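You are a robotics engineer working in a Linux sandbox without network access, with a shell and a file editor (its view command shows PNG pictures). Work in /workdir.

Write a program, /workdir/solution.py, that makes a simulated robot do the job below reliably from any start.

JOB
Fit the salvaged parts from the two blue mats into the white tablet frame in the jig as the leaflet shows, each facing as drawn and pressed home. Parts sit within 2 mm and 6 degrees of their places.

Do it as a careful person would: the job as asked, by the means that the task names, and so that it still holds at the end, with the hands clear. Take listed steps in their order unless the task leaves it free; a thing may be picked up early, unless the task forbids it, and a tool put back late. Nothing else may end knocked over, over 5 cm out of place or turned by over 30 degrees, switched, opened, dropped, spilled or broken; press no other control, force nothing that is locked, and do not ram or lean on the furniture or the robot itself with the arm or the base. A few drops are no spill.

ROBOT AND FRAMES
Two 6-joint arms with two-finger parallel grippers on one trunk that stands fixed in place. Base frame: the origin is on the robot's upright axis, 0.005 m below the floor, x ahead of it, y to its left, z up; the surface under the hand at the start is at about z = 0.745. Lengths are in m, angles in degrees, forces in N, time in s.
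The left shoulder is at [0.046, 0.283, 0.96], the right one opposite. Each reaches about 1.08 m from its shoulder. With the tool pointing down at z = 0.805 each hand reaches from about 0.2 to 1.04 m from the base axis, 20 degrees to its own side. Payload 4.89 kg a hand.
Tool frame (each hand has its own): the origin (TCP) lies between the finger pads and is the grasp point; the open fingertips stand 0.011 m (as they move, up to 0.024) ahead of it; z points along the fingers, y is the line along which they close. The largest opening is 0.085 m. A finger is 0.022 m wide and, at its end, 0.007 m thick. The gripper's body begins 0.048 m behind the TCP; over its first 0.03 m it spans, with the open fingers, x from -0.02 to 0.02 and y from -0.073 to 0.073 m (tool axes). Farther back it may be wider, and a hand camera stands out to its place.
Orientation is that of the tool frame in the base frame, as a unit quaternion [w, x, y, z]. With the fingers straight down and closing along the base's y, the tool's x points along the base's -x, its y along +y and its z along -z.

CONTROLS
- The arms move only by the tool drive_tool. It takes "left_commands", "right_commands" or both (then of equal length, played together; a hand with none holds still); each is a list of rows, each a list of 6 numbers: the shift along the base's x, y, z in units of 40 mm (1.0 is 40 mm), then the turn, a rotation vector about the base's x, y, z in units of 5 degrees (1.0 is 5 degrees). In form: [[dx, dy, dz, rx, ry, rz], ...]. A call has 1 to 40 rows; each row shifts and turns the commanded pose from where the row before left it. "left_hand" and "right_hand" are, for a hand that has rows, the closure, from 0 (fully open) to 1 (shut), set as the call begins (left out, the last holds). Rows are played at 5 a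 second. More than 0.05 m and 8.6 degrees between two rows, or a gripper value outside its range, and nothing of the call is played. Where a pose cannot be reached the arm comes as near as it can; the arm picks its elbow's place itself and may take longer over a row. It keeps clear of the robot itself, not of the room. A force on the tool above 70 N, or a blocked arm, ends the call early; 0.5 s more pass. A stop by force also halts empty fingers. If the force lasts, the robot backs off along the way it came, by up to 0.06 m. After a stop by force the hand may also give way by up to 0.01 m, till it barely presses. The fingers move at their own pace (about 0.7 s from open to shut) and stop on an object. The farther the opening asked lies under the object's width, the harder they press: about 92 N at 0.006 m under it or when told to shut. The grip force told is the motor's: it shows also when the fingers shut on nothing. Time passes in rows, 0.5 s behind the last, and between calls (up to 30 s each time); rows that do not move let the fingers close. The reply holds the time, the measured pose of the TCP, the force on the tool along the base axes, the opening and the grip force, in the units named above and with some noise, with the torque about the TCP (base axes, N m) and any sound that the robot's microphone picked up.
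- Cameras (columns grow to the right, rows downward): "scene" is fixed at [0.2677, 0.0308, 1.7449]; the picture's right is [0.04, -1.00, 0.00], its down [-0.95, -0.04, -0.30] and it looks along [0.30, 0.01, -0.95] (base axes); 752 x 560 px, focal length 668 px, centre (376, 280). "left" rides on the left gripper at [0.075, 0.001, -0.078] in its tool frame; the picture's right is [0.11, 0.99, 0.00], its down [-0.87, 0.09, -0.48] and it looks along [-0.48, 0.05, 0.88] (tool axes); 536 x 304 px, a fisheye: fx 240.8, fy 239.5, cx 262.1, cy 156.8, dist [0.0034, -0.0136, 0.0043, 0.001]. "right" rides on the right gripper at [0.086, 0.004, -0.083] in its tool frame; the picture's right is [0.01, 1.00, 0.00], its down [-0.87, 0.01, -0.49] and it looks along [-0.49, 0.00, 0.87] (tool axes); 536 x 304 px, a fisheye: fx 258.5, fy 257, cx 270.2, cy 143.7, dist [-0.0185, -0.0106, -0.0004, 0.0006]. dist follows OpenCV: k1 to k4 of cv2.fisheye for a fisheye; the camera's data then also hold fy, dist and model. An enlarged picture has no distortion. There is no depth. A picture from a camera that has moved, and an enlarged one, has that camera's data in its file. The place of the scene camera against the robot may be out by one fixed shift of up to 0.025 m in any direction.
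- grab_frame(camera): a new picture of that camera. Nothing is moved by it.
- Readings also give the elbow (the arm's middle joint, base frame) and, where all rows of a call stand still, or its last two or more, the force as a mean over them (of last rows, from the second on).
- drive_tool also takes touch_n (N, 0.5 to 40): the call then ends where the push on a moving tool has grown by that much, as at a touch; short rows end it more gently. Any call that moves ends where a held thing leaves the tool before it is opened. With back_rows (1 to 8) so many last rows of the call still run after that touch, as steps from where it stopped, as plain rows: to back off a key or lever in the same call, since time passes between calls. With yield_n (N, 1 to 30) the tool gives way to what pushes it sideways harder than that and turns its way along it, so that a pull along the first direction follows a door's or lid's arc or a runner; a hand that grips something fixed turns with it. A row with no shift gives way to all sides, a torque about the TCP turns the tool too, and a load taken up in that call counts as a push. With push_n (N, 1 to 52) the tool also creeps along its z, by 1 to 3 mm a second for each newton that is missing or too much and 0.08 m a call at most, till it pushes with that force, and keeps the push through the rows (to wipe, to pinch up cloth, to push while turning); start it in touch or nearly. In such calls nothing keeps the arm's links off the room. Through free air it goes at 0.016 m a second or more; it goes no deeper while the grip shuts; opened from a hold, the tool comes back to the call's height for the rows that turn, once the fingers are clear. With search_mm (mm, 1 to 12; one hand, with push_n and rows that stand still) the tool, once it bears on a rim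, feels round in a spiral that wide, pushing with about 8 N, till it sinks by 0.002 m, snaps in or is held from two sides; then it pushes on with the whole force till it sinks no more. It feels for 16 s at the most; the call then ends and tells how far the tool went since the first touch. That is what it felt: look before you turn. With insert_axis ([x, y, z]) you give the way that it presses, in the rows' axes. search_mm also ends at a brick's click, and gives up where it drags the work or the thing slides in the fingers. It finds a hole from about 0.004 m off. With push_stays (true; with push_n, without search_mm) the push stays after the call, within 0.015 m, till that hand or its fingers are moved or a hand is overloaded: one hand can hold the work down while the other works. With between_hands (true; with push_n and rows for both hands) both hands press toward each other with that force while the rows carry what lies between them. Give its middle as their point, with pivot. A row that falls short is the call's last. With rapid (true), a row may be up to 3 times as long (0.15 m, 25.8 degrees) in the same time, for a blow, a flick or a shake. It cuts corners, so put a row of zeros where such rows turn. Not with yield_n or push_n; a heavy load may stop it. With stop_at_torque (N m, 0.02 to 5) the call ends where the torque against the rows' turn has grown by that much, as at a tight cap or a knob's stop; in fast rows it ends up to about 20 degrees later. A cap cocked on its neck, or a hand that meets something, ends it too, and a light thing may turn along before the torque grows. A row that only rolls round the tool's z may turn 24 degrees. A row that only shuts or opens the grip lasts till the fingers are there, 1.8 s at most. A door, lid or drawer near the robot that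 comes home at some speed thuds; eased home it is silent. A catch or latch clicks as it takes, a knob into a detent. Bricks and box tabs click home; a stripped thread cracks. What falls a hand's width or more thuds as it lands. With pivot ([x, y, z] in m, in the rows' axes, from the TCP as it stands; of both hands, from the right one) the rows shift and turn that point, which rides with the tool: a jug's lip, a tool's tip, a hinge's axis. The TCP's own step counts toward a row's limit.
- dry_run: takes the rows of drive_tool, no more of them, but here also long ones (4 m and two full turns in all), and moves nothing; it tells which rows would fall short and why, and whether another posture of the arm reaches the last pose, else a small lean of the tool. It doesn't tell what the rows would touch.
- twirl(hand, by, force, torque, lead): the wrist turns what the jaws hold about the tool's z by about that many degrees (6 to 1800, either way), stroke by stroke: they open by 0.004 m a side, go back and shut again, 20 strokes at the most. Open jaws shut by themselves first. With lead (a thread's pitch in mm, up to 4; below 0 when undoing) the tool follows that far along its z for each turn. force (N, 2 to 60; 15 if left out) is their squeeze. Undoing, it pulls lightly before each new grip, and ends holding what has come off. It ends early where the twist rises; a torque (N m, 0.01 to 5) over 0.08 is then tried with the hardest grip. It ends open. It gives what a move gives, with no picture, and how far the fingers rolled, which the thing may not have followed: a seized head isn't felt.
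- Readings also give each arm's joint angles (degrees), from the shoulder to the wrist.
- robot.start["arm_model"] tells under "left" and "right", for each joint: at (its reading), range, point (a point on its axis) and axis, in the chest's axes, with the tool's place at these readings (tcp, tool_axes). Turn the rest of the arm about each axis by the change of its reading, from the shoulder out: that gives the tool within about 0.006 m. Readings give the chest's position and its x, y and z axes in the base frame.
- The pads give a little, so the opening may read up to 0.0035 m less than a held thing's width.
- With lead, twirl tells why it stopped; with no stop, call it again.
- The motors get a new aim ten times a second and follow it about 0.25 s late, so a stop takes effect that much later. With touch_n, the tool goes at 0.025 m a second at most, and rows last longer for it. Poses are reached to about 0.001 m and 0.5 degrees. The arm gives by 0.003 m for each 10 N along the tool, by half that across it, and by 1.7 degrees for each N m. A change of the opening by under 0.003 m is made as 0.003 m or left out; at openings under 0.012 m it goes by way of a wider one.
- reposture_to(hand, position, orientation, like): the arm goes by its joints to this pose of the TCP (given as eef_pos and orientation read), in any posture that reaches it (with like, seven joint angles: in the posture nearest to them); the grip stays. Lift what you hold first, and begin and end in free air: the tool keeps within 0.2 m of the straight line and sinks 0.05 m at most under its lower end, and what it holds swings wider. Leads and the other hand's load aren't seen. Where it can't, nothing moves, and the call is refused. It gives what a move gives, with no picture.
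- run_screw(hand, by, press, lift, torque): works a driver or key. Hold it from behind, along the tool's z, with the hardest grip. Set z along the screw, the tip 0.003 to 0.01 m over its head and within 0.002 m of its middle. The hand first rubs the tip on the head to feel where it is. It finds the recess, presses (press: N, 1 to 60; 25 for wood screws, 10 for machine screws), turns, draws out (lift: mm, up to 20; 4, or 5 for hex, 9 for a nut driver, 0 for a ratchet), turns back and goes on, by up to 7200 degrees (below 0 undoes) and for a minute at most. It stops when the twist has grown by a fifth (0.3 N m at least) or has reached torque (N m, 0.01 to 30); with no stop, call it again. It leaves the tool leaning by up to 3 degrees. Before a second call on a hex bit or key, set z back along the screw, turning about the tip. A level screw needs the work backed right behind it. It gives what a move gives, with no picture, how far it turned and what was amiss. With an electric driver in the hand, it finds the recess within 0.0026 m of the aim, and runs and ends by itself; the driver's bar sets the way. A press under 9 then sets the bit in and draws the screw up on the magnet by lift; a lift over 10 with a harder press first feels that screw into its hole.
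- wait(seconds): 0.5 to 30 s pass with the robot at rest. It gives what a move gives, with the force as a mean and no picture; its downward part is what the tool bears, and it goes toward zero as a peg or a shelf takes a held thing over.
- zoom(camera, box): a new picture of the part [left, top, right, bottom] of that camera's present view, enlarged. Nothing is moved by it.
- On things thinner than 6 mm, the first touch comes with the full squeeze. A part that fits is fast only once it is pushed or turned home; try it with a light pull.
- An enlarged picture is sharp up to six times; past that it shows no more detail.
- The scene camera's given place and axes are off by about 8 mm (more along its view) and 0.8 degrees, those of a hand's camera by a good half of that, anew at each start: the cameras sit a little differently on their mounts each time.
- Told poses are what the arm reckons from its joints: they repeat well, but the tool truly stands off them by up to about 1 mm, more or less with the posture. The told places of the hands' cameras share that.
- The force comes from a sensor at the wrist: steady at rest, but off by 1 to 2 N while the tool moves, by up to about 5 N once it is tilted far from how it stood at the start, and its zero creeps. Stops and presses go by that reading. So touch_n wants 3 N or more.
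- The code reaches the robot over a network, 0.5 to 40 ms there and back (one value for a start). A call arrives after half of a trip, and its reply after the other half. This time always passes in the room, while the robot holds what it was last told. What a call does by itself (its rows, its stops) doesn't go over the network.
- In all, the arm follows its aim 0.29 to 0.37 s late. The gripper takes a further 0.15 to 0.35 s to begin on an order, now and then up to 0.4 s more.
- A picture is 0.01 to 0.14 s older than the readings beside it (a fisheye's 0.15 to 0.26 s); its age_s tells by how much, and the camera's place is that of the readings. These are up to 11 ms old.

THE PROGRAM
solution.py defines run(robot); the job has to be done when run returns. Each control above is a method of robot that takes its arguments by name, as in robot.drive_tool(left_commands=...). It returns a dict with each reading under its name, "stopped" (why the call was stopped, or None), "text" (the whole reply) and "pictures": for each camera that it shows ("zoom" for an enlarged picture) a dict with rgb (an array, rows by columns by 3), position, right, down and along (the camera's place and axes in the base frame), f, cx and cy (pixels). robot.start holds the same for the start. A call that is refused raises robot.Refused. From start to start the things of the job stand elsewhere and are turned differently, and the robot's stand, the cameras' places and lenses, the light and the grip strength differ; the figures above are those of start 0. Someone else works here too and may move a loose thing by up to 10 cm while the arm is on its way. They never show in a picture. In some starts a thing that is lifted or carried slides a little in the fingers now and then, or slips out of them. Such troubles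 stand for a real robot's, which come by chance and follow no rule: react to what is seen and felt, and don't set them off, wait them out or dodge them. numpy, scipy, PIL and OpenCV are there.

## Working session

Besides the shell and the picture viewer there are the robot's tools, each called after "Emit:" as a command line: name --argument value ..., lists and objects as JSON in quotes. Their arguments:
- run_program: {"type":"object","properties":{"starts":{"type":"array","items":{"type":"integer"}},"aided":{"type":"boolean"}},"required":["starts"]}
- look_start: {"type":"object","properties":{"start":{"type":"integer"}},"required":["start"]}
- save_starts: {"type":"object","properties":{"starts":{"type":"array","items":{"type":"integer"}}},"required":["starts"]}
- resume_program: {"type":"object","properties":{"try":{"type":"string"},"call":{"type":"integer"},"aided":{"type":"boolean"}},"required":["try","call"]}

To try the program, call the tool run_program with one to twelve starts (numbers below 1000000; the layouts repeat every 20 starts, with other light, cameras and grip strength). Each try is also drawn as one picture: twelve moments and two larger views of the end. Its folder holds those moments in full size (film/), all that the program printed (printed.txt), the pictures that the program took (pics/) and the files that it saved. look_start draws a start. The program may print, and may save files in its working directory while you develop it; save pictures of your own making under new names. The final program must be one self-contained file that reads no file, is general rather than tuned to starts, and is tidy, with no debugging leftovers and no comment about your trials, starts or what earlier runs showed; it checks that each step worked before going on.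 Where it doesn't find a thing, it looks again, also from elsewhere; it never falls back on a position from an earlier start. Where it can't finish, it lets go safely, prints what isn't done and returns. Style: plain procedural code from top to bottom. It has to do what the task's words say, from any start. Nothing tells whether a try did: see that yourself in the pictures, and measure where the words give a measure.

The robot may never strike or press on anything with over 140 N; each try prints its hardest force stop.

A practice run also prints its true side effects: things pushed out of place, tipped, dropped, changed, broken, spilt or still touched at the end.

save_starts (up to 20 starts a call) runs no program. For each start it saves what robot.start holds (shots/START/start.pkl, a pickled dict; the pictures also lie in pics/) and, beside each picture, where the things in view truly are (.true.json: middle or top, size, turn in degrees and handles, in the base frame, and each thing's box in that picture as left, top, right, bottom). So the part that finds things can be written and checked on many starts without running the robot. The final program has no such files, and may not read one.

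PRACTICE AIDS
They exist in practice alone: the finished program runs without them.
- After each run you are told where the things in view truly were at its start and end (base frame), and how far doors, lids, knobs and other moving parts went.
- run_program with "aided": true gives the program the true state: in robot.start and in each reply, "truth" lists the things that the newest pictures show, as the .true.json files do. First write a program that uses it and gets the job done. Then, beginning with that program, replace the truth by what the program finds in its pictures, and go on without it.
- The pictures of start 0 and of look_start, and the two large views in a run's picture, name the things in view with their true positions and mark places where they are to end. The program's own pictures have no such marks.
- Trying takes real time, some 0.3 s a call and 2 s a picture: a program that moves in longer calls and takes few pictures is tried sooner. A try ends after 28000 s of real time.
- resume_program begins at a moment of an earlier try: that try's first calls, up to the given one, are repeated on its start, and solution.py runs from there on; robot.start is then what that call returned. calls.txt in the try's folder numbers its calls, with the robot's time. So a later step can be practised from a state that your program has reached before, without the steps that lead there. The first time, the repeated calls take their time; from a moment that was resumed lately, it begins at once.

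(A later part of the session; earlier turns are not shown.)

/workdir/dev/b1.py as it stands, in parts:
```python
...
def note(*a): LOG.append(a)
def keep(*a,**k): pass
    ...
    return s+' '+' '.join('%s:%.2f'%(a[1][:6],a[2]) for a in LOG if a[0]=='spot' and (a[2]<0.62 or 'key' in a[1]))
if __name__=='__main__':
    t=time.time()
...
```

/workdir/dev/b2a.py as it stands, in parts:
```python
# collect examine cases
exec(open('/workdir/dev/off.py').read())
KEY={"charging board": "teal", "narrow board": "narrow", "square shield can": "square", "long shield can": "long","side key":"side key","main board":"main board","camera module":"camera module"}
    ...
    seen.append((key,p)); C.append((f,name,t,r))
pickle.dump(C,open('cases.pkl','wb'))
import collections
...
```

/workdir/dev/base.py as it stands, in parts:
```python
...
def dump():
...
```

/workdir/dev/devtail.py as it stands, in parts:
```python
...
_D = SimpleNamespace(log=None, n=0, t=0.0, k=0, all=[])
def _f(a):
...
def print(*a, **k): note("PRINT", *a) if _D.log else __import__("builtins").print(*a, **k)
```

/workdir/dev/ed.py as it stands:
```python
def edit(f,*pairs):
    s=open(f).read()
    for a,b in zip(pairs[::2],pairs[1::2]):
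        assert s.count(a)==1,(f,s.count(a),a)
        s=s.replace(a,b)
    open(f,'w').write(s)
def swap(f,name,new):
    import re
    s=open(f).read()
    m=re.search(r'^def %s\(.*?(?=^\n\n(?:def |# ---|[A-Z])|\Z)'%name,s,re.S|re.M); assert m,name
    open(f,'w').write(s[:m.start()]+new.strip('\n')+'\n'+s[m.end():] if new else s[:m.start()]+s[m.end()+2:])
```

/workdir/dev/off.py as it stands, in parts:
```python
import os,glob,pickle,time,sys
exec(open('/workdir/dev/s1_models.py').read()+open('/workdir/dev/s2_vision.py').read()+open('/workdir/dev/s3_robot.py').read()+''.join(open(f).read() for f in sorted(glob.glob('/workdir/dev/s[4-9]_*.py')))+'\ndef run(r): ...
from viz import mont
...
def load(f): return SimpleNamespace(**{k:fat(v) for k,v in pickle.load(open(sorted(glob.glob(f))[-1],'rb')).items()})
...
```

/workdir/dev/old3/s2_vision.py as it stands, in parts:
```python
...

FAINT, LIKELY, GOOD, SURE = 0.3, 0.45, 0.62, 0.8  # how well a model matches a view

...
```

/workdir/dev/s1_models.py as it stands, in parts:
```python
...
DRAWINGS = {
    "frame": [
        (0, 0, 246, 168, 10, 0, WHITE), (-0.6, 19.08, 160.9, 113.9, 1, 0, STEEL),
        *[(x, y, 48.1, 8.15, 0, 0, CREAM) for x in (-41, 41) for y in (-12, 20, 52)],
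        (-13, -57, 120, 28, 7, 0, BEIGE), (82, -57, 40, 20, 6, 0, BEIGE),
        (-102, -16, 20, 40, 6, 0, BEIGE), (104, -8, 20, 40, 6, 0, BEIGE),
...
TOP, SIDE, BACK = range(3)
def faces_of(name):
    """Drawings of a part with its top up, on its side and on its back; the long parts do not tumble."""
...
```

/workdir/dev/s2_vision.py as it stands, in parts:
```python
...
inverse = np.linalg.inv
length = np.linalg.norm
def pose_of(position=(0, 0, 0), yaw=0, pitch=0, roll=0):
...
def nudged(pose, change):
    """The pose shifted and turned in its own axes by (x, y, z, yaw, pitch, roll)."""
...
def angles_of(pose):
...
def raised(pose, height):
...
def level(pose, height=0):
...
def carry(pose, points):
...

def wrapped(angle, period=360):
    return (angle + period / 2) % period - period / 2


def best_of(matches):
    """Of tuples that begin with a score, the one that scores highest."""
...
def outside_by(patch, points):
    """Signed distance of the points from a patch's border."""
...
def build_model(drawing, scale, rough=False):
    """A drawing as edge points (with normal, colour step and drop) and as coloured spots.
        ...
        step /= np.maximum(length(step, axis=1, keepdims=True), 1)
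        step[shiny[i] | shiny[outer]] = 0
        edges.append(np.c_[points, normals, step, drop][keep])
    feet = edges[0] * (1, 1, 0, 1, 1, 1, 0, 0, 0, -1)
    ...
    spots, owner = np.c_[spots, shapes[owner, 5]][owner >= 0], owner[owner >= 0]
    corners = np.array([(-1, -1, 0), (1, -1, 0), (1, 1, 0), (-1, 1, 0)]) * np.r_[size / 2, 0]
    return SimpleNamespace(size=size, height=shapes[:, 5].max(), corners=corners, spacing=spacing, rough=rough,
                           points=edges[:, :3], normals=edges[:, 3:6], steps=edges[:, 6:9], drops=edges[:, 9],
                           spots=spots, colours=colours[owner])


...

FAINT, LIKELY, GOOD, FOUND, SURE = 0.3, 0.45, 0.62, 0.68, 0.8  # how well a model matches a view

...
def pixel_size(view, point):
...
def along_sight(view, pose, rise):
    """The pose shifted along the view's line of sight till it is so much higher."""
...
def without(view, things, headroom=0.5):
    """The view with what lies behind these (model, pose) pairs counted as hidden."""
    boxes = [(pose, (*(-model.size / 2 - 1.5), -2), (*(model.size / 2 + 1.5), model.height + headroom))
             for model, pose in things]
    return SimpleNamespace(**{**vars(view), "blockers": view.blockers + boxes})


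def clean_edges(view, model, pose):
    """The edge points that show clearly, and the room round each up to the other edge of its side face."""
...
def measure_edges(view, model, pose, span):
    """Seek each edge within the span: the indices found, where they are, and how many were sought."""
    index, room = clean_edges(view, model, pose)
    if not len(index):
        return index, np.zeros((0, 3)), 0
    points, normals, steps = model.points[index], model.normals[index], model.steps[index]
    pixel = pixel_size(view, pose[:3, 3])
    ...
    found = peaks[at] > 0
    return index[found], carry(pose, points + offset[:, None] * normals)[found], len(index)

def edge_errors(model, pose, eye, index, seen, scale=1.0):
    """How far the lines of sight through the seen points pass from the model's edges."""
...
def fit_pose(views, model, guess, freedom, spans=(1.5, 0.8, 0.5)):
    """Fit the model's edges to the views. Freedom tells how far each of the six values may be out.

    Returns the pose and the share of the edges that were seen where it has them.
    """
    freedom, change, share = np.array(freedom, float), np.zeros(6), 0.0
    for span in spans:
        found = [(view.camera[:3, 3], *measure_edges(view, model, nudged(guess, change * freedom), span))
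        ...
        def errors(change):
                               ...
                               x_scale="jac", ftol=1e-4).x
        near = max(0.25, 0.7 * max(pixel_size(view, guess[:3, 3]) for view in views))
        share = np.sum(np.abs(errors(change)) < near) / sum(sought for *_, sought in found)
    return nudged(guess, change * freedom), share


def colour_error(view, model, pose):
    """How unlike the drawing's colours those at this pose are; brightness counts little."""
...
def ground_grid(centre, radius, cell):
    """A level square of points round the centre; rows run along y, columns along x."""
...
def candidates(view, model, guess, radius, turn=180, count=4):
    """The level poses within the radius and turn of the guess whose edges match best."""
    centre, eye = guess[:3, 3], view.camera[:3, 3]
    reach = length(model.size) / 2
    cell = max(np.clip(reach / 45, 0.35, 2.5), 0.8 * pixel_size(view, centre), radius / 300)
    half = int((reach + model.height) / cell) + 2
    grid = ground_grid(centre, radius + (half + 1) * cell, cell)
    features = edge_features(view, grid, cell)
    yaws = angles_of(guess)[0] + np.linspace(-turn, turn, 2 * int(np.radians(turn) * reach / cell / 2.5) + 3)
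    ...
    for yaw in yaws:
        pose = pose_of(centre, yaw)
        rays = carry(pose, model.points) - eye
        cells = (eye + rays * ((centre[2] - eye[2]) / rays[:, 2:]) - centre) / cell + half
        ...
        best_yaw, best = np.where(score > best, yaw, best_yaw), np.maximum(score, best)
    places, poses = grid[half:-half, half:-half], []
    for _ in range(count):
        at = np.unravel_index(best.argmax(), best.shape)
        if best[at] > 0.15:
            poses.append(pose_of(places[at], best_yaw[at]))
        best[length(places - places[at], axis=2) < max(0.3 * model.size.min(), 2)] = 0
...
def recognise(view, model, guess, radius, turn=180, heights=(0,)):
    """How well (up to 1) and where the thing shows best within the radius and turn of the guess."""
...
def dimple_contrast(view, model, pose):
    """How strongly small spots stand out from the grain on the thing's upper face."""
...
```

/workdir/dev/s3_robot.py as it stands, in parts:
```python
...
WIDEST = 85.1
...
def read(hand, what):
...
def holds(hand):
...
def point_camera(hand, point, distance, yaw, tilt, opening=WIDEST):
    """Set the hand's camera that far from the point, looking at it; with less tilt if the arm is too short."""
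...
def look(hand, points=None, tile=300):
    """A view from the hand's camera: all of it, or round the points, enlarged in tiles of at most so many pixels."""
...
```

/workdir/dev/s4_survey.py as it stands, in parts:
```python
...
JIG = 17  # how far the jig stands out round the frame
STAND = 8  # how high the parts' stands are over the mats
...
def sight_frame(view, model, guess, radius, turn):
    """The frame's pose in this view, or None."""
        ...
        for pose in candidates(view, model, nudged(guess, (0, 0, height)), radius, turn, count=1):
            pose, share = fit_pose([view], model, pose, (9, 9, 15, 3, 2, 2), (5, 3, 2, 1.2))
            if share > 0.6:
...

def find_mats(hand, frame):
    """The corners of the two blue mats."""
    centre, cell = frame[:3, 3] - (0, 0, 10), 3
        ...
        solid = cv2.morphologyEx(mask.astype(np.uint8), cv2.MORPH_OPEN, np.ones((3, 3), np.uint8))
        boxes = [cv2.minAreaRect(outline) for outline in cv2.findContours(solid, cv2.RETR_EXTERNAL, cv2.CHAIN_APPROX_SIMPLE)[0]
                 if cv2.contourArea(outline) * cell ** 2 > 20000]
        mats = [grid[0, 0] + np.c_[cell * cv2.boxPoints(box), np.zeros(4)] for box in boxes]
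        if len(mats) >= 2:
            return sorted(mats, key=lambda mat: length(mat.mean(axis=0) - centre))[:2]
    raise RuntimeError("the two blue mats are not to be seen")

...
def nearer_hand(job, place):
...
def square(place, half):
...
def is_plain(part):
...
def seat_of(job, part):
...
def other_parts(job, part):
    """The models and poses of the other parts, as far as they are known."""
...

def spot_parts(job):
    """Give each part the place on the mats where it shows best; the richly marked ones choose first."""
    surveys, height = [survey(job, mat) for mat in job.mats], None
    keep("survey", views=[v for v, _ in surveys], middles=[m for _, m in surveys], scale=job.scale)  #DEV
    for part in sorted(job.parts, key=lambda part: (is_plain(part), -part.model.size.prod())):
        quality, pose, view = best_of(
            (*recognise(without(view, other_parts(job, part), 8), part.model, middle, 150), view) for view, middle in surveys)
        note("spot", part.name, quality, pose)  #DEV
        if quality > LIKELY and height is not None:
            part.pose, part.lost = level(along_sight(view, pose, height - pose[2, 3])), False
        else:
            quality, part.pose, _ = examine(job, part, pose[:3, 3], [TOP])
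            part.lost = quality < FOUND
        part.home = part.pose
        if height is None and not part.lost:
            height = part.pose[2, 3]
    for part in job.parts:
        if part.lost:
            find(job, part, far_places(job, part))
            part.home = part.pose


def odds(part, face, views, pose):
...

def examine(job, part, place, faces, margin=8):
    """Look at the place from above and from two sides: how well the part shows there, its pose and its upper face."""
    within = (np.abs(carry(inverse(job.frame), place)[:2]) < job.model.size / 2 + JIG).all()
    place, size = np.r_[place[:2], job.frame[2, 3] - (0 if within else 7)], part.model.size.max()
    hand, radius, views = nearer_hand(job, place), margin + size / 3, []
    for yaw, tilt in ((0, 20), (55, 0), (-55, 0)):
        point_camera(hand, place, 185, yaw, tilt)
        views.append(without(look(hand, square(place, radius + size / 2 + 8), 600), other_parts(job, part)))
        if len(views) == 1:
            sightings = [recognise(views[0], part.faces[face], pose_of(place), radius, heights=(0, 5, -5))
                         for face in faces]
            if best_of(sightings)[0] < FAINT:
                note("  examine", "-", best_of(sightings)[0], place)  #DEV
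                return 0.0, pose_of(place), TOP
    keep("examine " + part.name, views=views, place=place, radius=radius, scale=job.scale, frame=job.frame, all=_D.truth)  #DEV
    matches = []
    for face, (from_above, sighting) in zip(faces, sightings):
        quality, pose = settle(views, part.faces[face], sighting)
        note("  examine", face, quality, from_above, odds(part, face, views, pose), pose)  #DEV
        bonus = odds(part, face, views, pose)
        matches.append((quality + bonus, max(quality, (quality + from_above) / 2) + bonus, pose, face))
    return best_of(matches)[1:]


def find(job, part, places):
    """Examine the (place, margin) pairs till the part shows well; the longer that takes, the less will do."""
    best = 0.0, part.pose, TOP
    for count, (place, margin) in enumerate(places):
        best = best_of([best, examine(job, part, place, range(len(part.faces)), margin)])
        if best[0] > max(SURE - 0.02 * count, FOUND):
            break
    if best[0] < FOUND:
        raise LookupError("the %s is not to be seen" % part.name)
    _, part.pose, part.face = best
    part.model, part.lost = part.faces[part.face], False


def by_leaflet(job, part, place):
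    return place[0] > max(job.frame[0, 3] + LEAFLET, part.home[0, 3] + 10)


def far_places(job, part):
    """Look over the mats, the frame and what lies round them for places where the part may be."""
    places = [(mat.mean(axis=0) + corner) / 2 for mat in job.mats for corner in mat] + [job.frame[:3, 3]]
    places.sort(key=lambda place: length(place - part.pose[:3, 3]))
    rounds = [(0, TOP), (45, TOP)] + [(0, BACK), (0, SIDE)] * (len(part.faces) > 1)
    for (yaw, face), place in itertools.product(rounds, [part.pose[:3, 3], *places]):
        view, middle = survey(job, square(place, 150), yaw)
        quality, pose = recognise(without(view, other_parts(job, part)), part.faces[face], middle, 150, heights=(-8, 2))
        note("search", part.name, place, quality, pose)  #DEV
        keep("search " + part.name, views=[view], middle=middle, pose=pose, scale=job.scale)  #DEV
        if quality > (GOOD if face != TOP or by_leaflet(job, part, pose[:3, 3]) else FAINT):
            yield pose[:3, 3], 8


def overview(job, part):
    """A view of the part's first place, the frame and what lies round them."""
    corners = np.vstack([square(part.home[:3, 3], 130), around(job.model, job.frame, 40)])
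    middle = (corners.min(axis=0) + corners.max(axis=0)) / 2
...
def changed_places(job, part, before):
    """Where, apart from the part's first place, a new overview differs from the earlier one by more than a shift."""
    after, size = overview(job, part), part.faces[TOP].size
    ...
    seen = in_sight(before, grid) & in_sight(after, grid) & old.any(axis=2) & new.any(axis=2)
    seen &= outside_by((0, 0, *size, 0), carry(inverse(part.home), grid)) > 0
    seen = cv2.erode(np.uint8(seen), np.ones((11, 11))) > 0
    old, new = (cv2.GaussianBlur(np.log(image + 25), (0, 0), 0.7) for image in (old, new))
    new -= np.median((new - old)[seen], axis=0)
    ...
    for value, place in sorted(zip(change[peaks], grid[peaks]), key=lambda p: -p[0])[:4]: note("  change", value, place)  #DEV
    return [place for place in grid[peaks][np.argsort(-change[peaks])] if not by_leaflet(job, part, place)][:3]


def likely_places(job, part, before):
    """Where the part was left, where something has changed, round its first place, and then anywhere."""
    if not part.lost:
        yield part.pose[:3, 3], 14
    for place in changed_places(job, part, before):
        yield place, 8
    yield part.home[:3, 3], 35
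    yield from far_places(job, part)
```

```bash
cd /workdir/dev && cat > b2.py <<'E'
exec(open('/workdir/dev/off.py').read())
from multiprocessing import Pool
C=pickle.load(open('cases.pkl','rb'))
def kind(t): return 'ghost' if t is None else 'top' if t['tilt']<8 else 'back' if t['tilt']>172 else 'side' if 75<t['tilt']<105 else 'tilt' if t['tilt']>11 else 'top'
SEL=[c for k,st in (('tilt',1),('side',1),('back',3),('top',9),('ghost',2)) for c in [c for c in C if kind(c[2])==k][::st]]
SEL+=[c for c in C if '028_start127/k0799' in c[0] or '028_start127/k0612' in c[0]]
def stats(views,model,pose):
    out=np.zeros((4,2)); near=max(0.25,0.7*max(pixel_size(v,pose[:3,3]) for v in views))
    g=np.rint(np.arctan2(model.normals[:,1],model.normals[:,0])/(np.pi/2)).astype(int)%4
    for v in views:
        sought=clean_edges(v,model,pose)[0]; idx,seen,_=measure_edges(v,model,pose,0.5)
        ok=idx[np.abs(edge_errors(model,pose,v.camera[:3,3],idx,seen))<near]
        out[:,0]+=np.bincount(g[ok],minlength=4); out[:,1]+=np.bincount(g[sought],minlength=4)
    return out
def one(c):
    cv2.setNumThreads(1); f,name,t,r=c; d=load(f); t0=time.time()
    for v in d.views:
        v.blockers=[(p,lo,(hi[0],hi[1],2.1) if lo[2]==-2 and hi[0]>50 and hi[1]<20 else hi) for p,lo,hi in v.blockers]
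    faces=[build_model(dr,d.scale,i!=TOP) for i,dr in enumerate(faces_of(name))]; res=[]
    for face,m in enumerate(faces):
        q,p=recognise(d.views[0],m,pose_of(d.place),r,heights=(0,5,-5)); wide=1.5+m.size.max()/25; M=[]
        def go(tag,g):
            pose,share=fit_pose(d.views,m,g,(3,3,6,5,15,15),(wide,wide,wide/2,1,0.5)); ce=0.5*np.median([colour_error(v,m,pose) for v in d.views])
            M.append((share-ce,pose,tag,ce,stats(d.views,m,pose)))
        for h in range(-8,17,4): go('h',along_sight(d.views[0],p,h))
        b=best_of(M)
        if 0.3<b[0]<0.85:
            go('again',b[1])
            if face!=SIDE:
                for a in ((15,0),(-15,0),(0,15),(0,-15)): go('tilt',nudged(nudged(b[1],(0,0,m.height,0,*a)),(0,0,-m.height)))
        dim=np.mean([dimple_contrast(v,m,best_of(M)[1]) for v in d.views]) if name.endswith('can') and face!=SIDE else 0
        res.append((q,p,M,dim))
    return c,res,d.frame,d.scale,d.views[0].blockers,time.time()-t0
if __name__=='__main__':
    print(len(SEL),flush=True); R=[]
    for x in Pool(2).imap(one,SEL):
        R.append(x)
        if len(R)%10==0 or len(R)==len(SEL): pickle.dump(R,open('/tmp/R2.pkl','wb')); print(len(R),round(x[-1]),end='; ',flush=True)
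E
export OMP_NUM_THREADS=1 OPENBLAS_NUM_THREADS=1; nohup python3 b2.py > /tmp/b2.log 2>&1 &
sleep 240; cat /tmp/b2.log
```

```text
193
10 6; 20 9; 30 5; 40 10; 50 4; 60 5; 
```

```bash
cd /workdir/dev && cat > b3.py <<'E'
exec(open('/workdir/dev/b2.py').read().split('def stats')[0])
R=pickle.load(open('/tmp/R2.pkl','rb'))
def sunk(m,pose,frame,scale,blockers):
    under=carry(pose,m.spots*(1,1,0)); depth=frame[2,3]-14-under[:,2]
    for p,half,top in [(frame,np.array([123,84])*scale,0)]+[(p,np.array(hi[:2])-1.5,hi[2]-0.5) for p,lo,hi in blockers if lo[2]==-2]:
        l=carry(inverse(p),under); depth=np.where((np.abs(l[:,:2])<half).all(axis=1),np.maximum(depth,top-l[:,2]),depth)
    return np.median(depth),depth.max()
def bal(s,mode):
    if mode==0: return s[:,0].sum()/max(s[:,1].sum(),1)
    if mode==2: s=s[:2]+s[2:]
    return np.mean((s[:,0]+1.0)/(s[:,1]+2))
def evaluate(mode,tags,usesunk,show=False):
    out={}
    for c,res,frame,scale,blockers,_ in R:
        f,name,t,r=c; faces=FM(name,scale); plain=len(DRAWINGS[name])==1; B=[]
        for face,(q,p,M,dim) in enumerate(res):
            m=faces[face]
            bonus={TOP:0.2,SIDE:-0.05,BACK:0}[face] if not plain or face==SIDE else (0 if (dim>6 or 'key' in name)==(face==TOP) else -1)
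            q3,pose=best_of([((bal(s,mode) if q0>-ce else 0)-ce-usesunk*0.12*max(SK(f,face,i,m,pose,frame,scale,blockers)[0]-1,0),pose) for i,(q0,pose,tag,ce,s) in enumerate(M) if tag in tags])
            B.append((q3+bonus,face,pose,q))
        q,face,pose,qa=best_of(B); k=kind(t)
        if t:
            e=carry(pose,(0,0,faces[face].height/2))-1000*np.array(t['centre']); tf=int(round(t['tilt']/90)); ti=np.degrees(np.arccos(min(pose[2,2],1)))-abs(t['tilt']-90*tf)
            ok=(face==tf or (name in('side key','speaker') and face%2==tf%2)) and length(e[:2])<2.5 and abs(e[2])<3 and abs(ti)<9
            if not ok: k='wrong'
            if show and (not ok or q<0.7): print(f[8:28],name[:6],t['tilt'],'face',face,'q%.2f above%.2f e%.1f z%.1f t%.0f'%(q,qa,length(e[:2]),e[2],ti),'' if ok else 'WRONG')
        elif show and q>0.6: print('ghost',f[8:28],name[:6],'face',face,'q%.2f'%q,np.rint((inverse(frame)@pose)[:3,3]))
        out.setdefault(k,[]).append(q)
    print(mode,tags,usesunk,' '.join('%s %d %s'%(k,len(v),np.percentile(np.clip(v,-1,2),[50,90,100] if k in('ghost','wrong') else [0,10,50])) for k,v in sorted(out.items())))
import functools
@functools.cache
def FM(name,scale): return [build_model(dr,scale,i!=TOP) for i,dr in enumerate(faces_of(name))]
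_c={}
def SK(f,face,i,*a):
    if (f,face,i) not in _c: _c[f,face,i]=sunk(*a)
    return _c[f,face,i]
if __name__=='__main__':
    evaluate(0,('h',),0); evaluate(0,('h',),1); evaluate(2,('h',),1); evaluate(4,('h',),1); evaluate(4,('h','again'),1); evaluate(0,('h','again','tilt'),1); evaluate(2,('h','again','tilt'),1); evaluate(4,('h','again','tilt'),1,True)
E
sleep 480; cat /tmp/b2.log; echo; python3 b3.py
```

```text
193
10 6; 20 9; 30 5; 40 10; 50 4; 60 5; 70 6; 80 6; 90 7; 100 10; 110 6; 120 8; 130 3; 140 6; 150 7; 160 7; 170 9; 180 6; 190 6; 193 10; 
0 ('h',) 0 back 20 [0.8  0.84 0.91] ghost 48 [0.55 0.87 1.07] side 37 [0.6  0.67 0.85] tilt 47 [0.71 0.82 1.04] top 27 [0.81 0.88 1.07] wrong 14 [0.77 0.96 1.02]
0 ('h',) 1 back 19 [0.79 0.81 0.91] ghost 48 [0.51 0.78 1.07] side 37 [0.6  0.67 0.84] tilt 47 [0.71 0.82 1.04] top 27 [0.76 0.88 1.07] wrong 15 [0.77 0.95 1.02]
2 ('h',) 1 back 19 [0.79 0.81 0.91] ghost 48 [0.41 0.73 1.01] side 39 [0.58 0.64 0.81] tilt 47 [0.71 0.82 1.02] top 27 [0.77 0.88 1.07] wrong 13 [0.76 0.95 1.04]
4 ('h',) 1 back 19 [0.78 0.8  0.9 ] ghost 48 [0.42 0.69 1.01] side 39 [0.58 0.63 0.8 ] tilt 47 [0.7  0.83 1.03] top 27 [0.78 0.89 1.06] wrong 13 [0.75 0.95 1.04]
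4 ('h', 'again') 1 back 19 [0.78 0.8  0.9 ] ghost 48 [0.42 0.69 1.01] side 39 [0.58 0.63 0.8 ] tilt 47 [0.7  0.83 1.03] top 27 [0.78 0.89 1.06] wrong 13 [0.76 0.95 1.04]
0 ('h', 'again', 'tilt') 1 back 20 [0.79 0.84 0.91] ghost 48 [0.52 0.8  1.07] side 37 [0.6  0.67 0.84] tilt 47 [0.71 0.85 1.04] top 27 [0.76 0.88 1.07] wrong 14 [0.76 0.96 1.08]
2 ('h', 'again', 'tilt') 1 back 20 [0.79 0.83 0.9 ] ghost 48 [0.43 0.75 1.01] side 39 [0.58 0.64 0.81] tilt 47 [0.71 0.85 1.02] top 27 [0.77 0.88 1.07] wrong 12 [0.74 0.96 1.08]
023_start120/k0196_t flex l 62 face 1 q0.71 above0.85 e1.5 z-1.2 t-23 WRONG
025_start127/k1320_e aerial 35 face 2 q0.77 above0.77 e1.0 z-2.2 t-21 WRONG
025_start141/k1461_e narrow 55 face 0 q1.08 above0.65 e0.3 z0.9 t20 WRONG
025_start155/k1524_e aerial 15 face 2 q0.91 above0.92 e0.4 z-0.5 t-1 WRONG
028_start127/k0540_e long s 36 face 1 q0.30 above0.35 e12.1 z19.8 t-22 WRONG
028_start141/k0336_e flex l 166 face 2 q0.78 above0.94 e0.8 z-2.4 t-9 WRONG
028_start151/k0323_e flex l 49 face 0 q0.66 above0.32 e1.5 z-2.5 t-6 WRONG
023_start120/k0285_t camera 90 face 1 q0.62 above0.81 e0.2 z-0.8 t3 
023_start126/k0255_t side k 90 face 1 q0.59 above0.83 e0.2 z0.0 t0 
023_start135/k0226_t headph 84 face 1 q0.75 above0.80 e0.2 z-0.8 t12 WRONG
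025_start124/k0786_e camera 90 face 1 q0.65 above0.85 e0.4 z-0.2 t2 
025_start124/k0797_e camera 90 face 1 q0.66 above0.96 e0.6 z0.5 t5 
025_start124/k0861_e camera 90 face 1 q0.70 above0.77 e1.4 z0.9 t4 
025_start141/k0700_e headph 90 face 1 q0.58 above0.91 e0.9 z-0.1 t3 
025_start155/k1638_e buzzer 90 face 1 q0.34 above0.79 e1.9 z3.7 t4 WRONG
028_start127/k2093_e camera 89 face 1 q0.66 above0.70 e0.8 z0.3 t-0 
028_start154/k0831_e buzzer 90 face 1 q0.63 above0.78 e0.5 z-0.9 t3 
028_start155/k0952_e buzzer 90 face 1 q0.59 above0.75 e0.2 z-0.7 t2 
023_start122/k0189_t flex l 180 face 0 q0.54 above0.51 e1.9 z4.9 t16 WRONG
025_start141/k1513_e narrow 180 face 2 q0.96 above0.69 e0.3 z-1.4 t17 WRONG
028_start155/k1576_e speake 173 face 0 q0.76 above0.97 e3.1 z6.0 t5 WRONG
ghost 025_start127/k0227_e square face 0 q0.77 [-295.   66.  -14.]
ghost 025_start127/k0347_e square face 0 q0.65 [-240.   59.  -16.]
ghost 025_start127/k1111_e side k face 1 q0.65 [ 22. -31.  -0.]
ghost 028_start141/k0436_e headph face 2 q0.92 [  11. -153.  -13.]
ghost 028_start141/k0982_e camera face 0 q0.98 [-19.  13.  -1.]
ghost 028_start154/k0204_e square face 2 q0.90 [  93. -143.  -13.]
ghost 028_start155/k1354_e speake face 0 q1.01 [-164.  -38.  -13.]
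4 ('h', 'again', 'tilt') 1 back 20 [0.78 0.83 0.9 ] ghost 48 [0.43 0.69 1.01] side 39 [0.58 0.63 0.8 ] tilt 47 [0.7  0.86 1.03] top 27 [0.78 0.89 1.06] wrong 12 [0.75 0.95 1.08]
```

```bash
cd /workdir/dev && python3 - <<'E'
from ed import *
edit('b3.py',"    if mode==2: s","    if mode==5: return (s[:,0]/(s[:,1]+2)).sum()/max((s[:,1]/(s[:,1]+2)).sum(),1)\n    if mode==2: s",
"evaluate(0,('h',),0); evaluate(0,('h',),1); evaluate(2,('h',),1); evaluate(4,('h',),1); evaluate(4,('h','again'),1); evaluate(0,('h','again','tilt'),1); evaluate(2,('h','again','tilt'),1); evaluate(4,('h','again','tilt'),1,True)",
"evaluate(5,('h',),0,True); evaluate(5,('h',),1,True)")
E
python3 b3.py | grep -v WRONG; cat > a.py <<'E'
exec(open('/workdir/dev/b3.py').read().split("if __name__")[0])
for c,res,frame,scale,bl,_ in R[-3:]:
    print(c[0],c[2] and c[2]['tilt'])
    for face,(q,p,M,dim) in enumerate(res):
        b=best_of(M); print(face,'%.2f %.2f %.2f'%(q,b[0],bal(b[4],5)-b[3]),_f(inverse(frame)@b[1]),dim,sunk(FM(c[1],scale)[face],b[1],frame,scale,bl))
E
python3 a.py
```

```text
023_start120/k0285_t camera 90 face 1 q0.63 above0.81 e0.2 z-0.8 t3 
023_start126/k0255_t side k 90 face 1 q0.60 above0.83 e0.2 z0.0 t0 
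025_start124/k0786_e camera 90 face 1 q0.66 above0.85 e0.4 z-0.2 t2 
025_start124/k0797_e camera 90 face 1 q0.67 above0.96 e0.6 z0.5 t5 
025_start141/k0700_e headph 90 face 1 q0.59 above0.91 e0.9 z-0.1 t3 
028_start127/k2093_e camera 89 face 1 q0.67 above0.70 e0.8 z0.3 t-0 
028_start154/k0831_e buzzer 90 face 1 q0.65 above0.78 e0.5 z-0.9 t3 
028_start155/k0952_e buzzer 90 face 1 q0.60 above0.75 e0.2 z-0.7 t2 
ghost 025_start127/k0227_e square face 0 q0.89 [-295.   66.  -14.]
ghost 025_start127/k0347_e square face 0 q0.66 [-240.   59.  -16.]
ghost 025_start127/k1111_e side k face 1 q0.66 [ 22. -31.  -0.]
ghost 028_start127/k1838_e side k face 0 q0.81 [-119.   48.   -6.]
ghost 028_start141/k0436_e headph face 2 q0.93 [  11. -153.  -13.]
ghost 028_start141/k0544_e side k face 0 q0.64 [118.  31.  -2.]
ghost 028_start141/k0982_e camera face 0 q1.00 [-19.  13.  -1.]
ghost 028_start154/k0204_e square face 2 q0.83 [  93. -142.  -11.]
ghost 028_start155/k1354_e speake face 0 q1.01 [-164.  -38.  -13.]
5 ('h',) 0 back 20 [0.8  0.84 0.91] ghost 48 [0.46 0.82 1.01] side 39 [0.59 0.64 0.82] tilt 47 [0.71 0.84 1.03] top 27 [0.8  0.9  1.06] wrong 12 [0.76 0.97 1.04]
023_start120/k0285_t camera 90 face 1 q0.63 above0.81 e0.2 z-0.8 t3 
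023_start126/k0255_t side k 90 face 1 q0.60 above0.83 e0.2 z0.0 t0 
025_start124/k0786_e camera 90 face 1 q0.66 above0.85 e0.4 z-0.2 t2 
025_start124/k0797_e camera 90 face 1 q0.67 above0.96 e0.6 z0.5 t5 
025_start141/k0700_e headph 90 face 1 q0.59 above0.91 e0.9 z-0.1 t3 
028_start127/k2093_e camera 89 face 1 q0.67 above0.70 e0.8 z0.3 t-0 
028_start154/k0831_e buzzer 90 face 1 q0.65 above0.78 e0.5 z-0.9 t3 
028_start155/k0952_e buzzer 90 face 1 q0.60 above0.75 e0.2 z-0.7 t2 
023_start122/k0189_t flex l 180 face 2 q0.54 above0.81 e0.9 z-0.3 t2 
ghost 025_start127/k0227_e square face 0 q0.89 [-295.   66.  -14.]
ghost 025_start127/k0347_e square face 0 q0.66 [-240.   59.  -16.]
ghost 025_start127/k1111_e side k face 1 q0.66 [ 22. -31.  -0.]
ghost 028_start141/k0436_e headph face 2 q0.93 [  11. -153.  -13.]
ghost 028_start141/k0982_e camera face 0 q0.99 [-19.  13.  -1.]
ghost 028_start154/k0204_e square face 2 q0.83 [  93. -142.  -11.]
ghost 028_start155/k1354_e speake face 0 q1.01 [-164.  -38.  -13.]
5 ('h',) 1 back 20 [0.54 0.8  0.91] ghost 48 [0.42 0.71 1.01] side 39 [0.59 0.64 0.82] tilt 47 [0.71 0.84 1.03] top 27 [0.78 0.9  1.06] wrong 12 [0.76 0.97 1.04]
../runs/028_start155/k1354_examine_speaker.pkl None
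0 0.97 0.87 0.81 <-163.92 -38.41 -12.83 | -28.24 -0.01 -0.19> 0 (np.float64(-1.1552872124951818), np.float64(-1.0800327321476288))
1 0.36 0.73 0.78 <-167.33 -36.53 -26.80 | 61.64 0.01 -10.54> 0 (np.float64(12.81192592324635), np.float64(13.221276320070274))
2 0.96 0.87 0.83 <-163.97 -38.31 -13.09 | 61.70 -0.02 -0.18> 0 (np.float64(-0.8937683353220791), np.float64(-0.8551765555213251))
../runs/028_start127/k0612_examine_long_shield_can.pkl None
0 0.80 0.62 0.61 <-91.85 29.49 -2.12 | -90.90 -4.38 -0.15> 1.9012451 (np.float64(2.123373955519412), np.float64(3.0745028777110974))
1 0.52 0.39 0.26 <-86.10 36.46 -11.44 | -89.45 0.69 -2.04> 0 (np.float64(11.440254604503309), np.float64(11.629583632488675))
2 0.80 0.58 0.60 <-91.62 29.61 -2.55 | -89.93 -1.65 0.22> 1.9207903 (np.float64(2.5486355056699495), np.float64(2.932172817143055))
../runs/028_start127/k0799_examine_long_shield_can.pkl 1
0 0.90 0.97 0.97 <-52.05 -57.80 4.59 | 5.16 -0.02 1.45> 33.10429 (np.float64(-2.4295483788712544), np.float64(-2.2116923864025693))
1 0.57 0.51 0.33 <-26.07 -44.25 11.02 | 0.26 0.46 5.75> 0 (np.float64(-8.867947577793098), np.float64(-8.637757475014974))
2 0.94 0.97 0.98 <-52.01 -57.79 4.55 | 5.15 0.10 1.42> 32.841278 (np.float64(-2.387628081295611), np.float64(-2.156841251554533))
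```

```bash
cd /workdir/dev && python3 - <<'E'
from ed import *
edit('s2_vision.py',
'''    boxes = [(pose, (*(-model.size / 2 - 1.5), -2), (*(model.size / 2 + 1.5), model.height + headroom))
''','''    boxes = [(pose, (*(-model.size / 2 - 1.5), -2), (*(model.size / 2 + 1.5), model.body + headroom))
''',
'''    corners = np.array([(-1, -1, 0), (1, -1, 0), (1, 1, 0), (-1, 1, 0)]) * np.r_[size / 2, 0]
    return SimpleNamespace(size=size, height=shapes[:, 5].max(), corners=corners, spacing=spacing, rough=rough,
                           points=edges[:, :3], normals=edges[:, 3:6], steps=edges[:, 6:9], drops=edges[:, 9],
                           spots=spots, colours=colours[owner])
''','''    sides = np.rint(np.arctan2(edges[:, 4], edges[:, 3]) / (np.pi / 2)).astype(int) % 4
    return SimpleNamespace(size=size, height=shapes[:, 5].max(), body=shapes[0, 5], spacing=spacing, rough=rough,
                           points=edges[:, :3], normals=edges[:, 3:6], steps=edges[:, 6:9], drops=edges[:, 9],
                           sides=sides, spots=spots, colours=colours[owner])
''',
'''def wrapped(angle, period=360):''','''def corners_of(pose, half):
    """The corners of a rectangle at this pose, given half of its sides."""
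    return carry(pose, np.c_[np.array([(-1, -1), (1, -1), (1, 1), (-1, 1)]) * half, np.zeros(4)])


def around(model, pose, margin=0):
    """The corners of a thing's outline, widened by the margin."""
    return corners_of(pose, model.size / 2 + margin)


def covers(pose, half, points):
    """Which points lie over or under a rectangle at this pose."""
    return (np.abs(carry(inverse(pose), points)[..., :2]) <= half).all(axis=-1)


def wrapped(angle, period=360):''',
'''    """Seek each edge within the span: the indices found, where they are, and how many were sought."""''',
'''    """Seek each edge within the span: the indices found, where they are, and the indices sought."""''',
"return index, np.zeros((0, 3)), 0\n","return index, np.zeros((0, 3)), index\n",
"normals)[found], len(index)","normals)[found], index",
'''    Returns the pose and the share of the edges that were seen where it has them.
    """
    freedom, change, share = np.array(freedom, float), np.zeros(6), 0.0
''','''    Returns the pose and the share of the edges that were seen where it has them; all four sides count alike.
    """
    freedom, change = np.array(freedom, float), np.zeros(6)
''',
'''        near = max(0.25, 0.7 * max(pixel_size(view, guess[:3, 3]) for view in views))
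        share = np.sum(np.abs(errors(change)) < near) / sum(sought for *_, sought in found)
    return nudged(guess, change * freedom), share
''','''    near = max(0.25, 0.7 * max(pixel_size(view, guess[:3, 3]) for view in views))
    hits = model.sides[np.concatenate([index for _, index, _, _ in found])][np.abs(errors(change)) < near]
    sought = model.sides[np.concatenate([index for *_, index in found])]
    weights = 1 / (np.bincount(sought) + 2)
    return nudged(guess, change * freedom), weights[hits].sum() / weights[sought].sum()
''',
'''    """The level poses within the radius and turn of the guess whose edges match best."""
    centre, eye = guess[:3, 3], view.camera[:3, 3]
    reach = length(model.size) / 2
    cell = max(np.clip(reach / 45, 0.35, 2.5), 0.8 * pixel_size(view, centre), radius / 300)
    half = int((reach + model.height) / cell) + 2
    grid = ground_grid(centre, radius + (half + 1) * cell, cell)
''','''    """The poses within the radius (one, or one for each axis) and the turn of the guess whose edges match best."""
    centre, eye, tilt = guess[:3, 3], view.camera[:3, 3], angles_of(guess)[1:]
    reach = length(model.size) / 2
    cell = max(np.clip(reach / 45, 0.35, 2.5), 0.8 * pixel_size(view, centre), length(radius) / 300)
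    half = int((reach + model.height) / cell) + 2
    grid = ground_grid(centre, length(radius) + (half + 1) * cell, cell)
''',
"        pose = pose_of(centre, yaw)\n","        pose = pose_of(centre, yaw, *tilt)\n",
'''    places, poses = grid[half:-half, half:-half], []
''','''    places, poses = grid[half:-half, half:-half], []
    best *= covers(guess, radius, places)
''',
"poses.append(pose_of(places[at], best_yaw[at]))","poses.append(pose_of(places[at], best_yaw[at], *tilt))",
"FAINT, LIKELY, GOOD, FOUND, SURE = 0.3, 0.45, 0.62, 0.68, 0.8 ","FAINT, LIKELY, GOOD, SURE = 0.3, 0.45, 0.62, 0.8 ",
)
swap('s2_vision.py','settle','''
def sunk_by(model, pose, solids):
    """How deep the thing at this pose would stick in the solids, which are (model, pose) pairs."""
    underside, depth = carry(pose, model.spots * (1, 1, 0)), 0
    for solid, place in solids:
        under_top = solid.body - carry(inverse(place), underside)[:, 2]
        depth = np.maximum(depth, under_top * covers(place, solid.size / 2, underside))
    return np.median(depth)


def settle(views, model, sighting, solids):
    """How well and where the thing fits all the views; it is sought along the first view's line of sight."""
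    wide, matches = 1.5 + model.size.max() / 25, []
    for height in range(-8, 17, 4):
        pose, share = fit_pose(views, model, along_sight(views[0], sighting, height), (3, 3, 6, 5, 15, 15),
                               (wide, wide, wide / 2, 1, 0.5))
        colour = np.median([colour_error(view, model, pose) for view in views])
        matches.append((share - 0.5 * colour - 0.12 * np.clip(sunk_by(model, pose, solids) - 1, 0, 3), pose))
    quality, pose = best_of(matches)
    if np.ptp(around(model, pose)[:, 2]) < 2.8:
        pose = level(nudged(pose, (0, 0, model.height)), -model.height)
    return quality, pose
''')
swap('s3_robot.py','around','')
f='s4_survey.py'
edit(f,
'''    """The corners of the two blue mats."""''','''    """The two blue mats, each as its pose and half of its sides."""''',
'''        boxes = [cv2.minAreaRect(outline) for outline in cv2.findContours(solid, cv2.RETR_EXTERNAL, cv2.CHAIN_APPROX_SIMPLE)[0]
                 if cv2.contourArea(outline) * cell ** 2 > 20000]
        mats = [grid[0, 0] + np.c_[cell * cv2.boxPoints(box), np.zeros(4)] for box in boxes]
        if len(mats) >= 2:
            return sorted(mats, key=lambda mat: length(mat.mean(axis=0) - centre))[:2]
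''','''        outlines, _ = cv2.findContours(solid, cv2.RETR_EXTERNAL, cv2.CHAIN_APPROX_SIMPLE)
        boxes = [cv2.minAreaRect(cell * outline) for outline in outlines if cv2.contourArea(cell * outline) > 20000]
        mats = [(pose_of(grid[0, 0] + (*middle, 0), yaw), np.array(size) / 2) for middle, size, yaw in boxes]
        if len(mats) >= 2:
            return sorted(mats, key=lambda mat: length(mat[0][:3, 3] - centre))[:2]
''',
"pose, (9, 9, 15, 3, 2, 2), (5, 3, 2, 1.2))","pose, (9, 9, 15, 3, 2, 2), (6, 5, 3, 2, 1.2))",
)
swap(f,'square','')
swap(f,'survey','''
def survey(job, area, half, yaw=0):
    """A sharp view of a rectangle."""
    hand = nearer_hand(job, area[:3, 3])
    point_camera(hand, area[:3, 3], 385, yaw, 12)
    return look(hand, corners_of(area, half), 130)
''')
swap(f,'spot_parts','''
def spot_parts(job):
    """Give each part the place on the mats where it shows best; the richly marked ones choose first."""
    surveys, height = [(survey(job, mat, half), raised(mat, STAND), half - 15) for mat, half in job.mats], None
    keep("survey", views=[s[0] for s in surveys], middles=[s[1] for s in surveys], scale=job.scale)  #DEV
    for part in sorted(job.parts, key=lambda part: (is_plain(part), -part.model.size.prod())):
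        quality, pose, view = best_of(
            (*recognise(without(view, other_parts(job, part), 8), part.model, area, half), view)
            for view, area, half in surveys)
        note("spot", part.name, quality, pose)  #DEV
        if quality > GOOD and height is not None:
            part.pose = level(along_sight(view, pose, height - pose[2, 3]))
        else:
            quality, part.pose, _ = examine(job, part, pose[:3, 3], [TOP])
        part.home, part.lost = part.pose, quality <= GOOD
        if height is None and not part.lost:
            height = part.pose[2, 3]
    for part in job.parts:
        if part.lost:
            find(job, part, [])
            part.home = part.pose
''')
swap(f,'odds','''
def judge(part, face, views, pose):
    """What is added to a face's match, and which face is up.

    A can's top is dimpled; the key counts as top up till it fails to snap in.
    """
    if not is_plain(part) or face == SIDE:
        return {TOP: 0.2, SIDE: -0.05, BACK: 0}[face], face
    if part.name.endswith("can"):
        return 0, TOP if np.mean([dimple_contrast(view, part.faces[face], pose) for view in views]) > 6 else BACK
    return (0 if part.doubted == (face == BACK) else -1), face
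''')
swap(f,'examine','''
def examine(job, part, place, faces, margin=8):
    """Look at the place from above and from two sides: how well the part shows there, its pose and its upper face."""
    mat, size = job.mats[0][0], part.model.size.max()
    height = job.frame[2, 3] if covers(job.frame, job.model.size / 2 + JIG, place) else mat[2, 3] + 3
    guess, hand, radius, views = pose_of((*place[:2], height)), nearer_hand(job, place), margin + size / 3, []
    for yaw, tilt in ((0, 20), (55, 0), (-55, 0)):
        point_camera(hand, guess[:3, 3], 185, yaw, tilt)
        views.append(without(look(hand, corners_of(guess, radius + size / 2 + 8), 600), other_parts(job, part)))
        if len(views) == 1:
            sightings = [recognise(views[0], part.faces[face], guess, radius, heights=(0, 5, -5)) for face in faces]
            if best_of(sightings)[0] < FAINT:
                note("  examine", "-", best_of(sightings)[0], place)  #DEV
                return 0.0, guess, TOP
    keep("examine " + part.name, views=views, place=guess[:3, 3], radius=radius, scale=job.scale, frame=job.frame, all=_D.truth)  #DEV
    table = SimpleNamespace(size=np.inf, body=-4)
    solids, matches = [(table, mat), (job.model, job.frame)] + other_parts(job, part), []
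    for face, (_, sighting) in zip(faces, sightings):
        quality, pose = settle(views, part.faces[face], sighting, solids)
        bonus, upper = judge(part, face, views, pose)
        note("  examine", face, quality, bonus, upper, pose)  #DEV
        matches.append((quality + bonus, pose, upper))
    return best_of(matches)
''')
swap(f,'find','''
def find(job, part, places):
    """Examine the places, given as (place, margin, doubt), and if need be all the table, till the part shows.

    A match counts for less where the part has been reached for in vain.
    """
    best = 0.0, part.pose, TOP
    for source, enough in ((places, SURE), (far_places(job, part), GOOD)):
        for place, margin, doubt in source:
            quality, pose, face = examine(job, part, place, range(len(part.faces)), margin)
            vain = sum(length((pose - earlier)[:2, 3]) < 10 for earlier in part.sightings)
            best = best_of([best, (quality - doubt - 0.04 * min(vain, 6), pose, face)])
            if best[0] > enough:
                break
        if best[0] > LIKELY:
            break
    if best[0] < FAINT:
        raise LookupError("the %s is not to be seen" % part.name)
    _, part.pose, part.face = best
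    part.model, part.lost = part.faces[part.face], False
    part.sightings.append(part.pose)
''')
swap(f,'far_places','''
def far_places(job, part):
    """Look over the mats, the frame and what lies round them for places where the part may be."""
    places = [corner for mat, half in job.mats for corner in corners_of(mat, half / 2)] + [job.frame[:3, 3]]
    places.sort(key=lambda place: length(place - part.pose[:3, 3]))
    rounds = [(0, TOP), (45, TOP)] + [(0, BACK), (0, SIDE)] * (len(part.faces) > 1)
    for (yaw, face), place in itertools.product(rounds, [part.pose[:3, 3], *places]):
        area = pose_of((*place[:2], job.frame[2, 3]))
        view = without(survey(job, area, 150, yaw), other_parts(job, part))
        quality, pose = recognise(view, part.faces[face], area, 150, heights=(-10, 0))
        note("search", part.name, place, quality, pose)  #DEV
        keep("search " + part.name, views=[view], middle=area, pose=pose, scale=job.scale)  #DEV
        if quality > (GOOD if face != TOP or by_leaflet(job, part, pose[:3, 3]) else FAINT):
            yield pose[:3, 3], 8, 0.2
''')
edit(f,
"np.vstack([square(part.home[:3, 3], 130), around","np.vstack([corners_of(pose_of(part.home[:3, 3]), 130), around",
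'''    """Where, apart from the part's first place, a new overview differs from the earlier one by more than a shift."""''',
'''    """Where, apart from the part's first place, a new overview differs from the earlier one, and by how much."""''',
"    seen &= outside_by((0, 0, *size, 0), carry(inverse(part.home), grid)) > 0\n    seen = cv2.erode(np.uint8(seen), np.ones((11, 11))) > 0\n",
"    seen = cv2.erode(np.uint8(seen & ~covers(part.home, size / 2, grid)), np.ones((11, 11))) > 0\n",
'''    return [place for place in grid[peaks][np.argsort(-change[peaks])] if not by_leaflet(job, part, place)][:3]
''','''    ranked = sorted(zip(grid[peaks], change[peaks]), key=lambda peak: -peak[1])
    return [(place, amount) for place, amount in ranked if not by_leaflet(job, part, place)][:3]
''')
swap(f,'likely_places','''
def likely_places(job, part, before):
    """Where the part was left, where something has changed, and round its first place."""
    if not part.lost:
        yield part.pose[:3, 3], 14, 0
    for place, amount in changed_places(job, part, before):
        yield place, 8, max(0.6 - amount, 0) / 2
    yield part.home[:3, 3], 35, 0.1
''')
edit(f,'''def find_mats(hand, frame):''','''def fitted_parts(job):
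    return [(part.model, seat_of(job, part)) for part in job.parts if part.done]


def find_frame(job, hand, yaw):
    """Look for the frame round its last place, from well above."""
    point_camera(hand, job.frame[:3, 3], 280, yaw, 0, None if holds(hand) else WIDEST)
    view = without(look(hand), fitted_parts(job))
    for guess in (job.frame, level(job.frame)):
        frame = sight_frame(view, job.model, guess, 110, 30)
        note("frame again", frame)  #DEV
        if frame is not None:
            return frame
    keep("frame", views=[view], frame=job.frame, scale=job.scale)  #DEV
    raise RuntimeError("the frame is not to be seen")


def find_mats(hand, frame):''')
E
grep -n "square(\|\.corners\|FOUND\|job.mats" s[2-5]_*.py; tail -c 300 s3_robot.py
```

```text
s4_survey.py:144:    surveys, height = [(survey(job, mat, half), raised(mat, STAND), half - 15) for mat, half in job.mats], None
s4_survey.py:178:    mat, size = job.mats[0][0], part.model.size.max()
s4_survey.py:228:    places = [corner for mat, half in job.mats for corner in corners_of(mat, half / 2)] + [job.frame[:3, 3]]
s5_task.py:23:    return carry(part.pose, part.model.corners)[:, 2].min()
s5_task.py:33:               for mat in job.mats]
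s5_task.py:369:    note("flat", offset, carry(offset, part.model.corners)[:, 2], share)  #DEV
s5_task.py:370:    return share > LIKELY and length(offset[:2, 3]) < 1.5 and carry(offset, part.model.corners)[:, 2].max() < 0.9
s5_task.py:441:    job.mats = sorted(find_mats(left, frame), key=lambda mat: mat[:, 1].mean())
                   for box in boxes])
    image = cv2.GaussianBlur((picture["rgb"] * hand.gain).astype(np.float32), (0, 0), 0.6)
    return SimpleNamespace(lens=picture, camera=told_camera(picture) @ hand.fix, image=image,
                           blockers=gripper_boxes(tool, opening_of(hand)))
```

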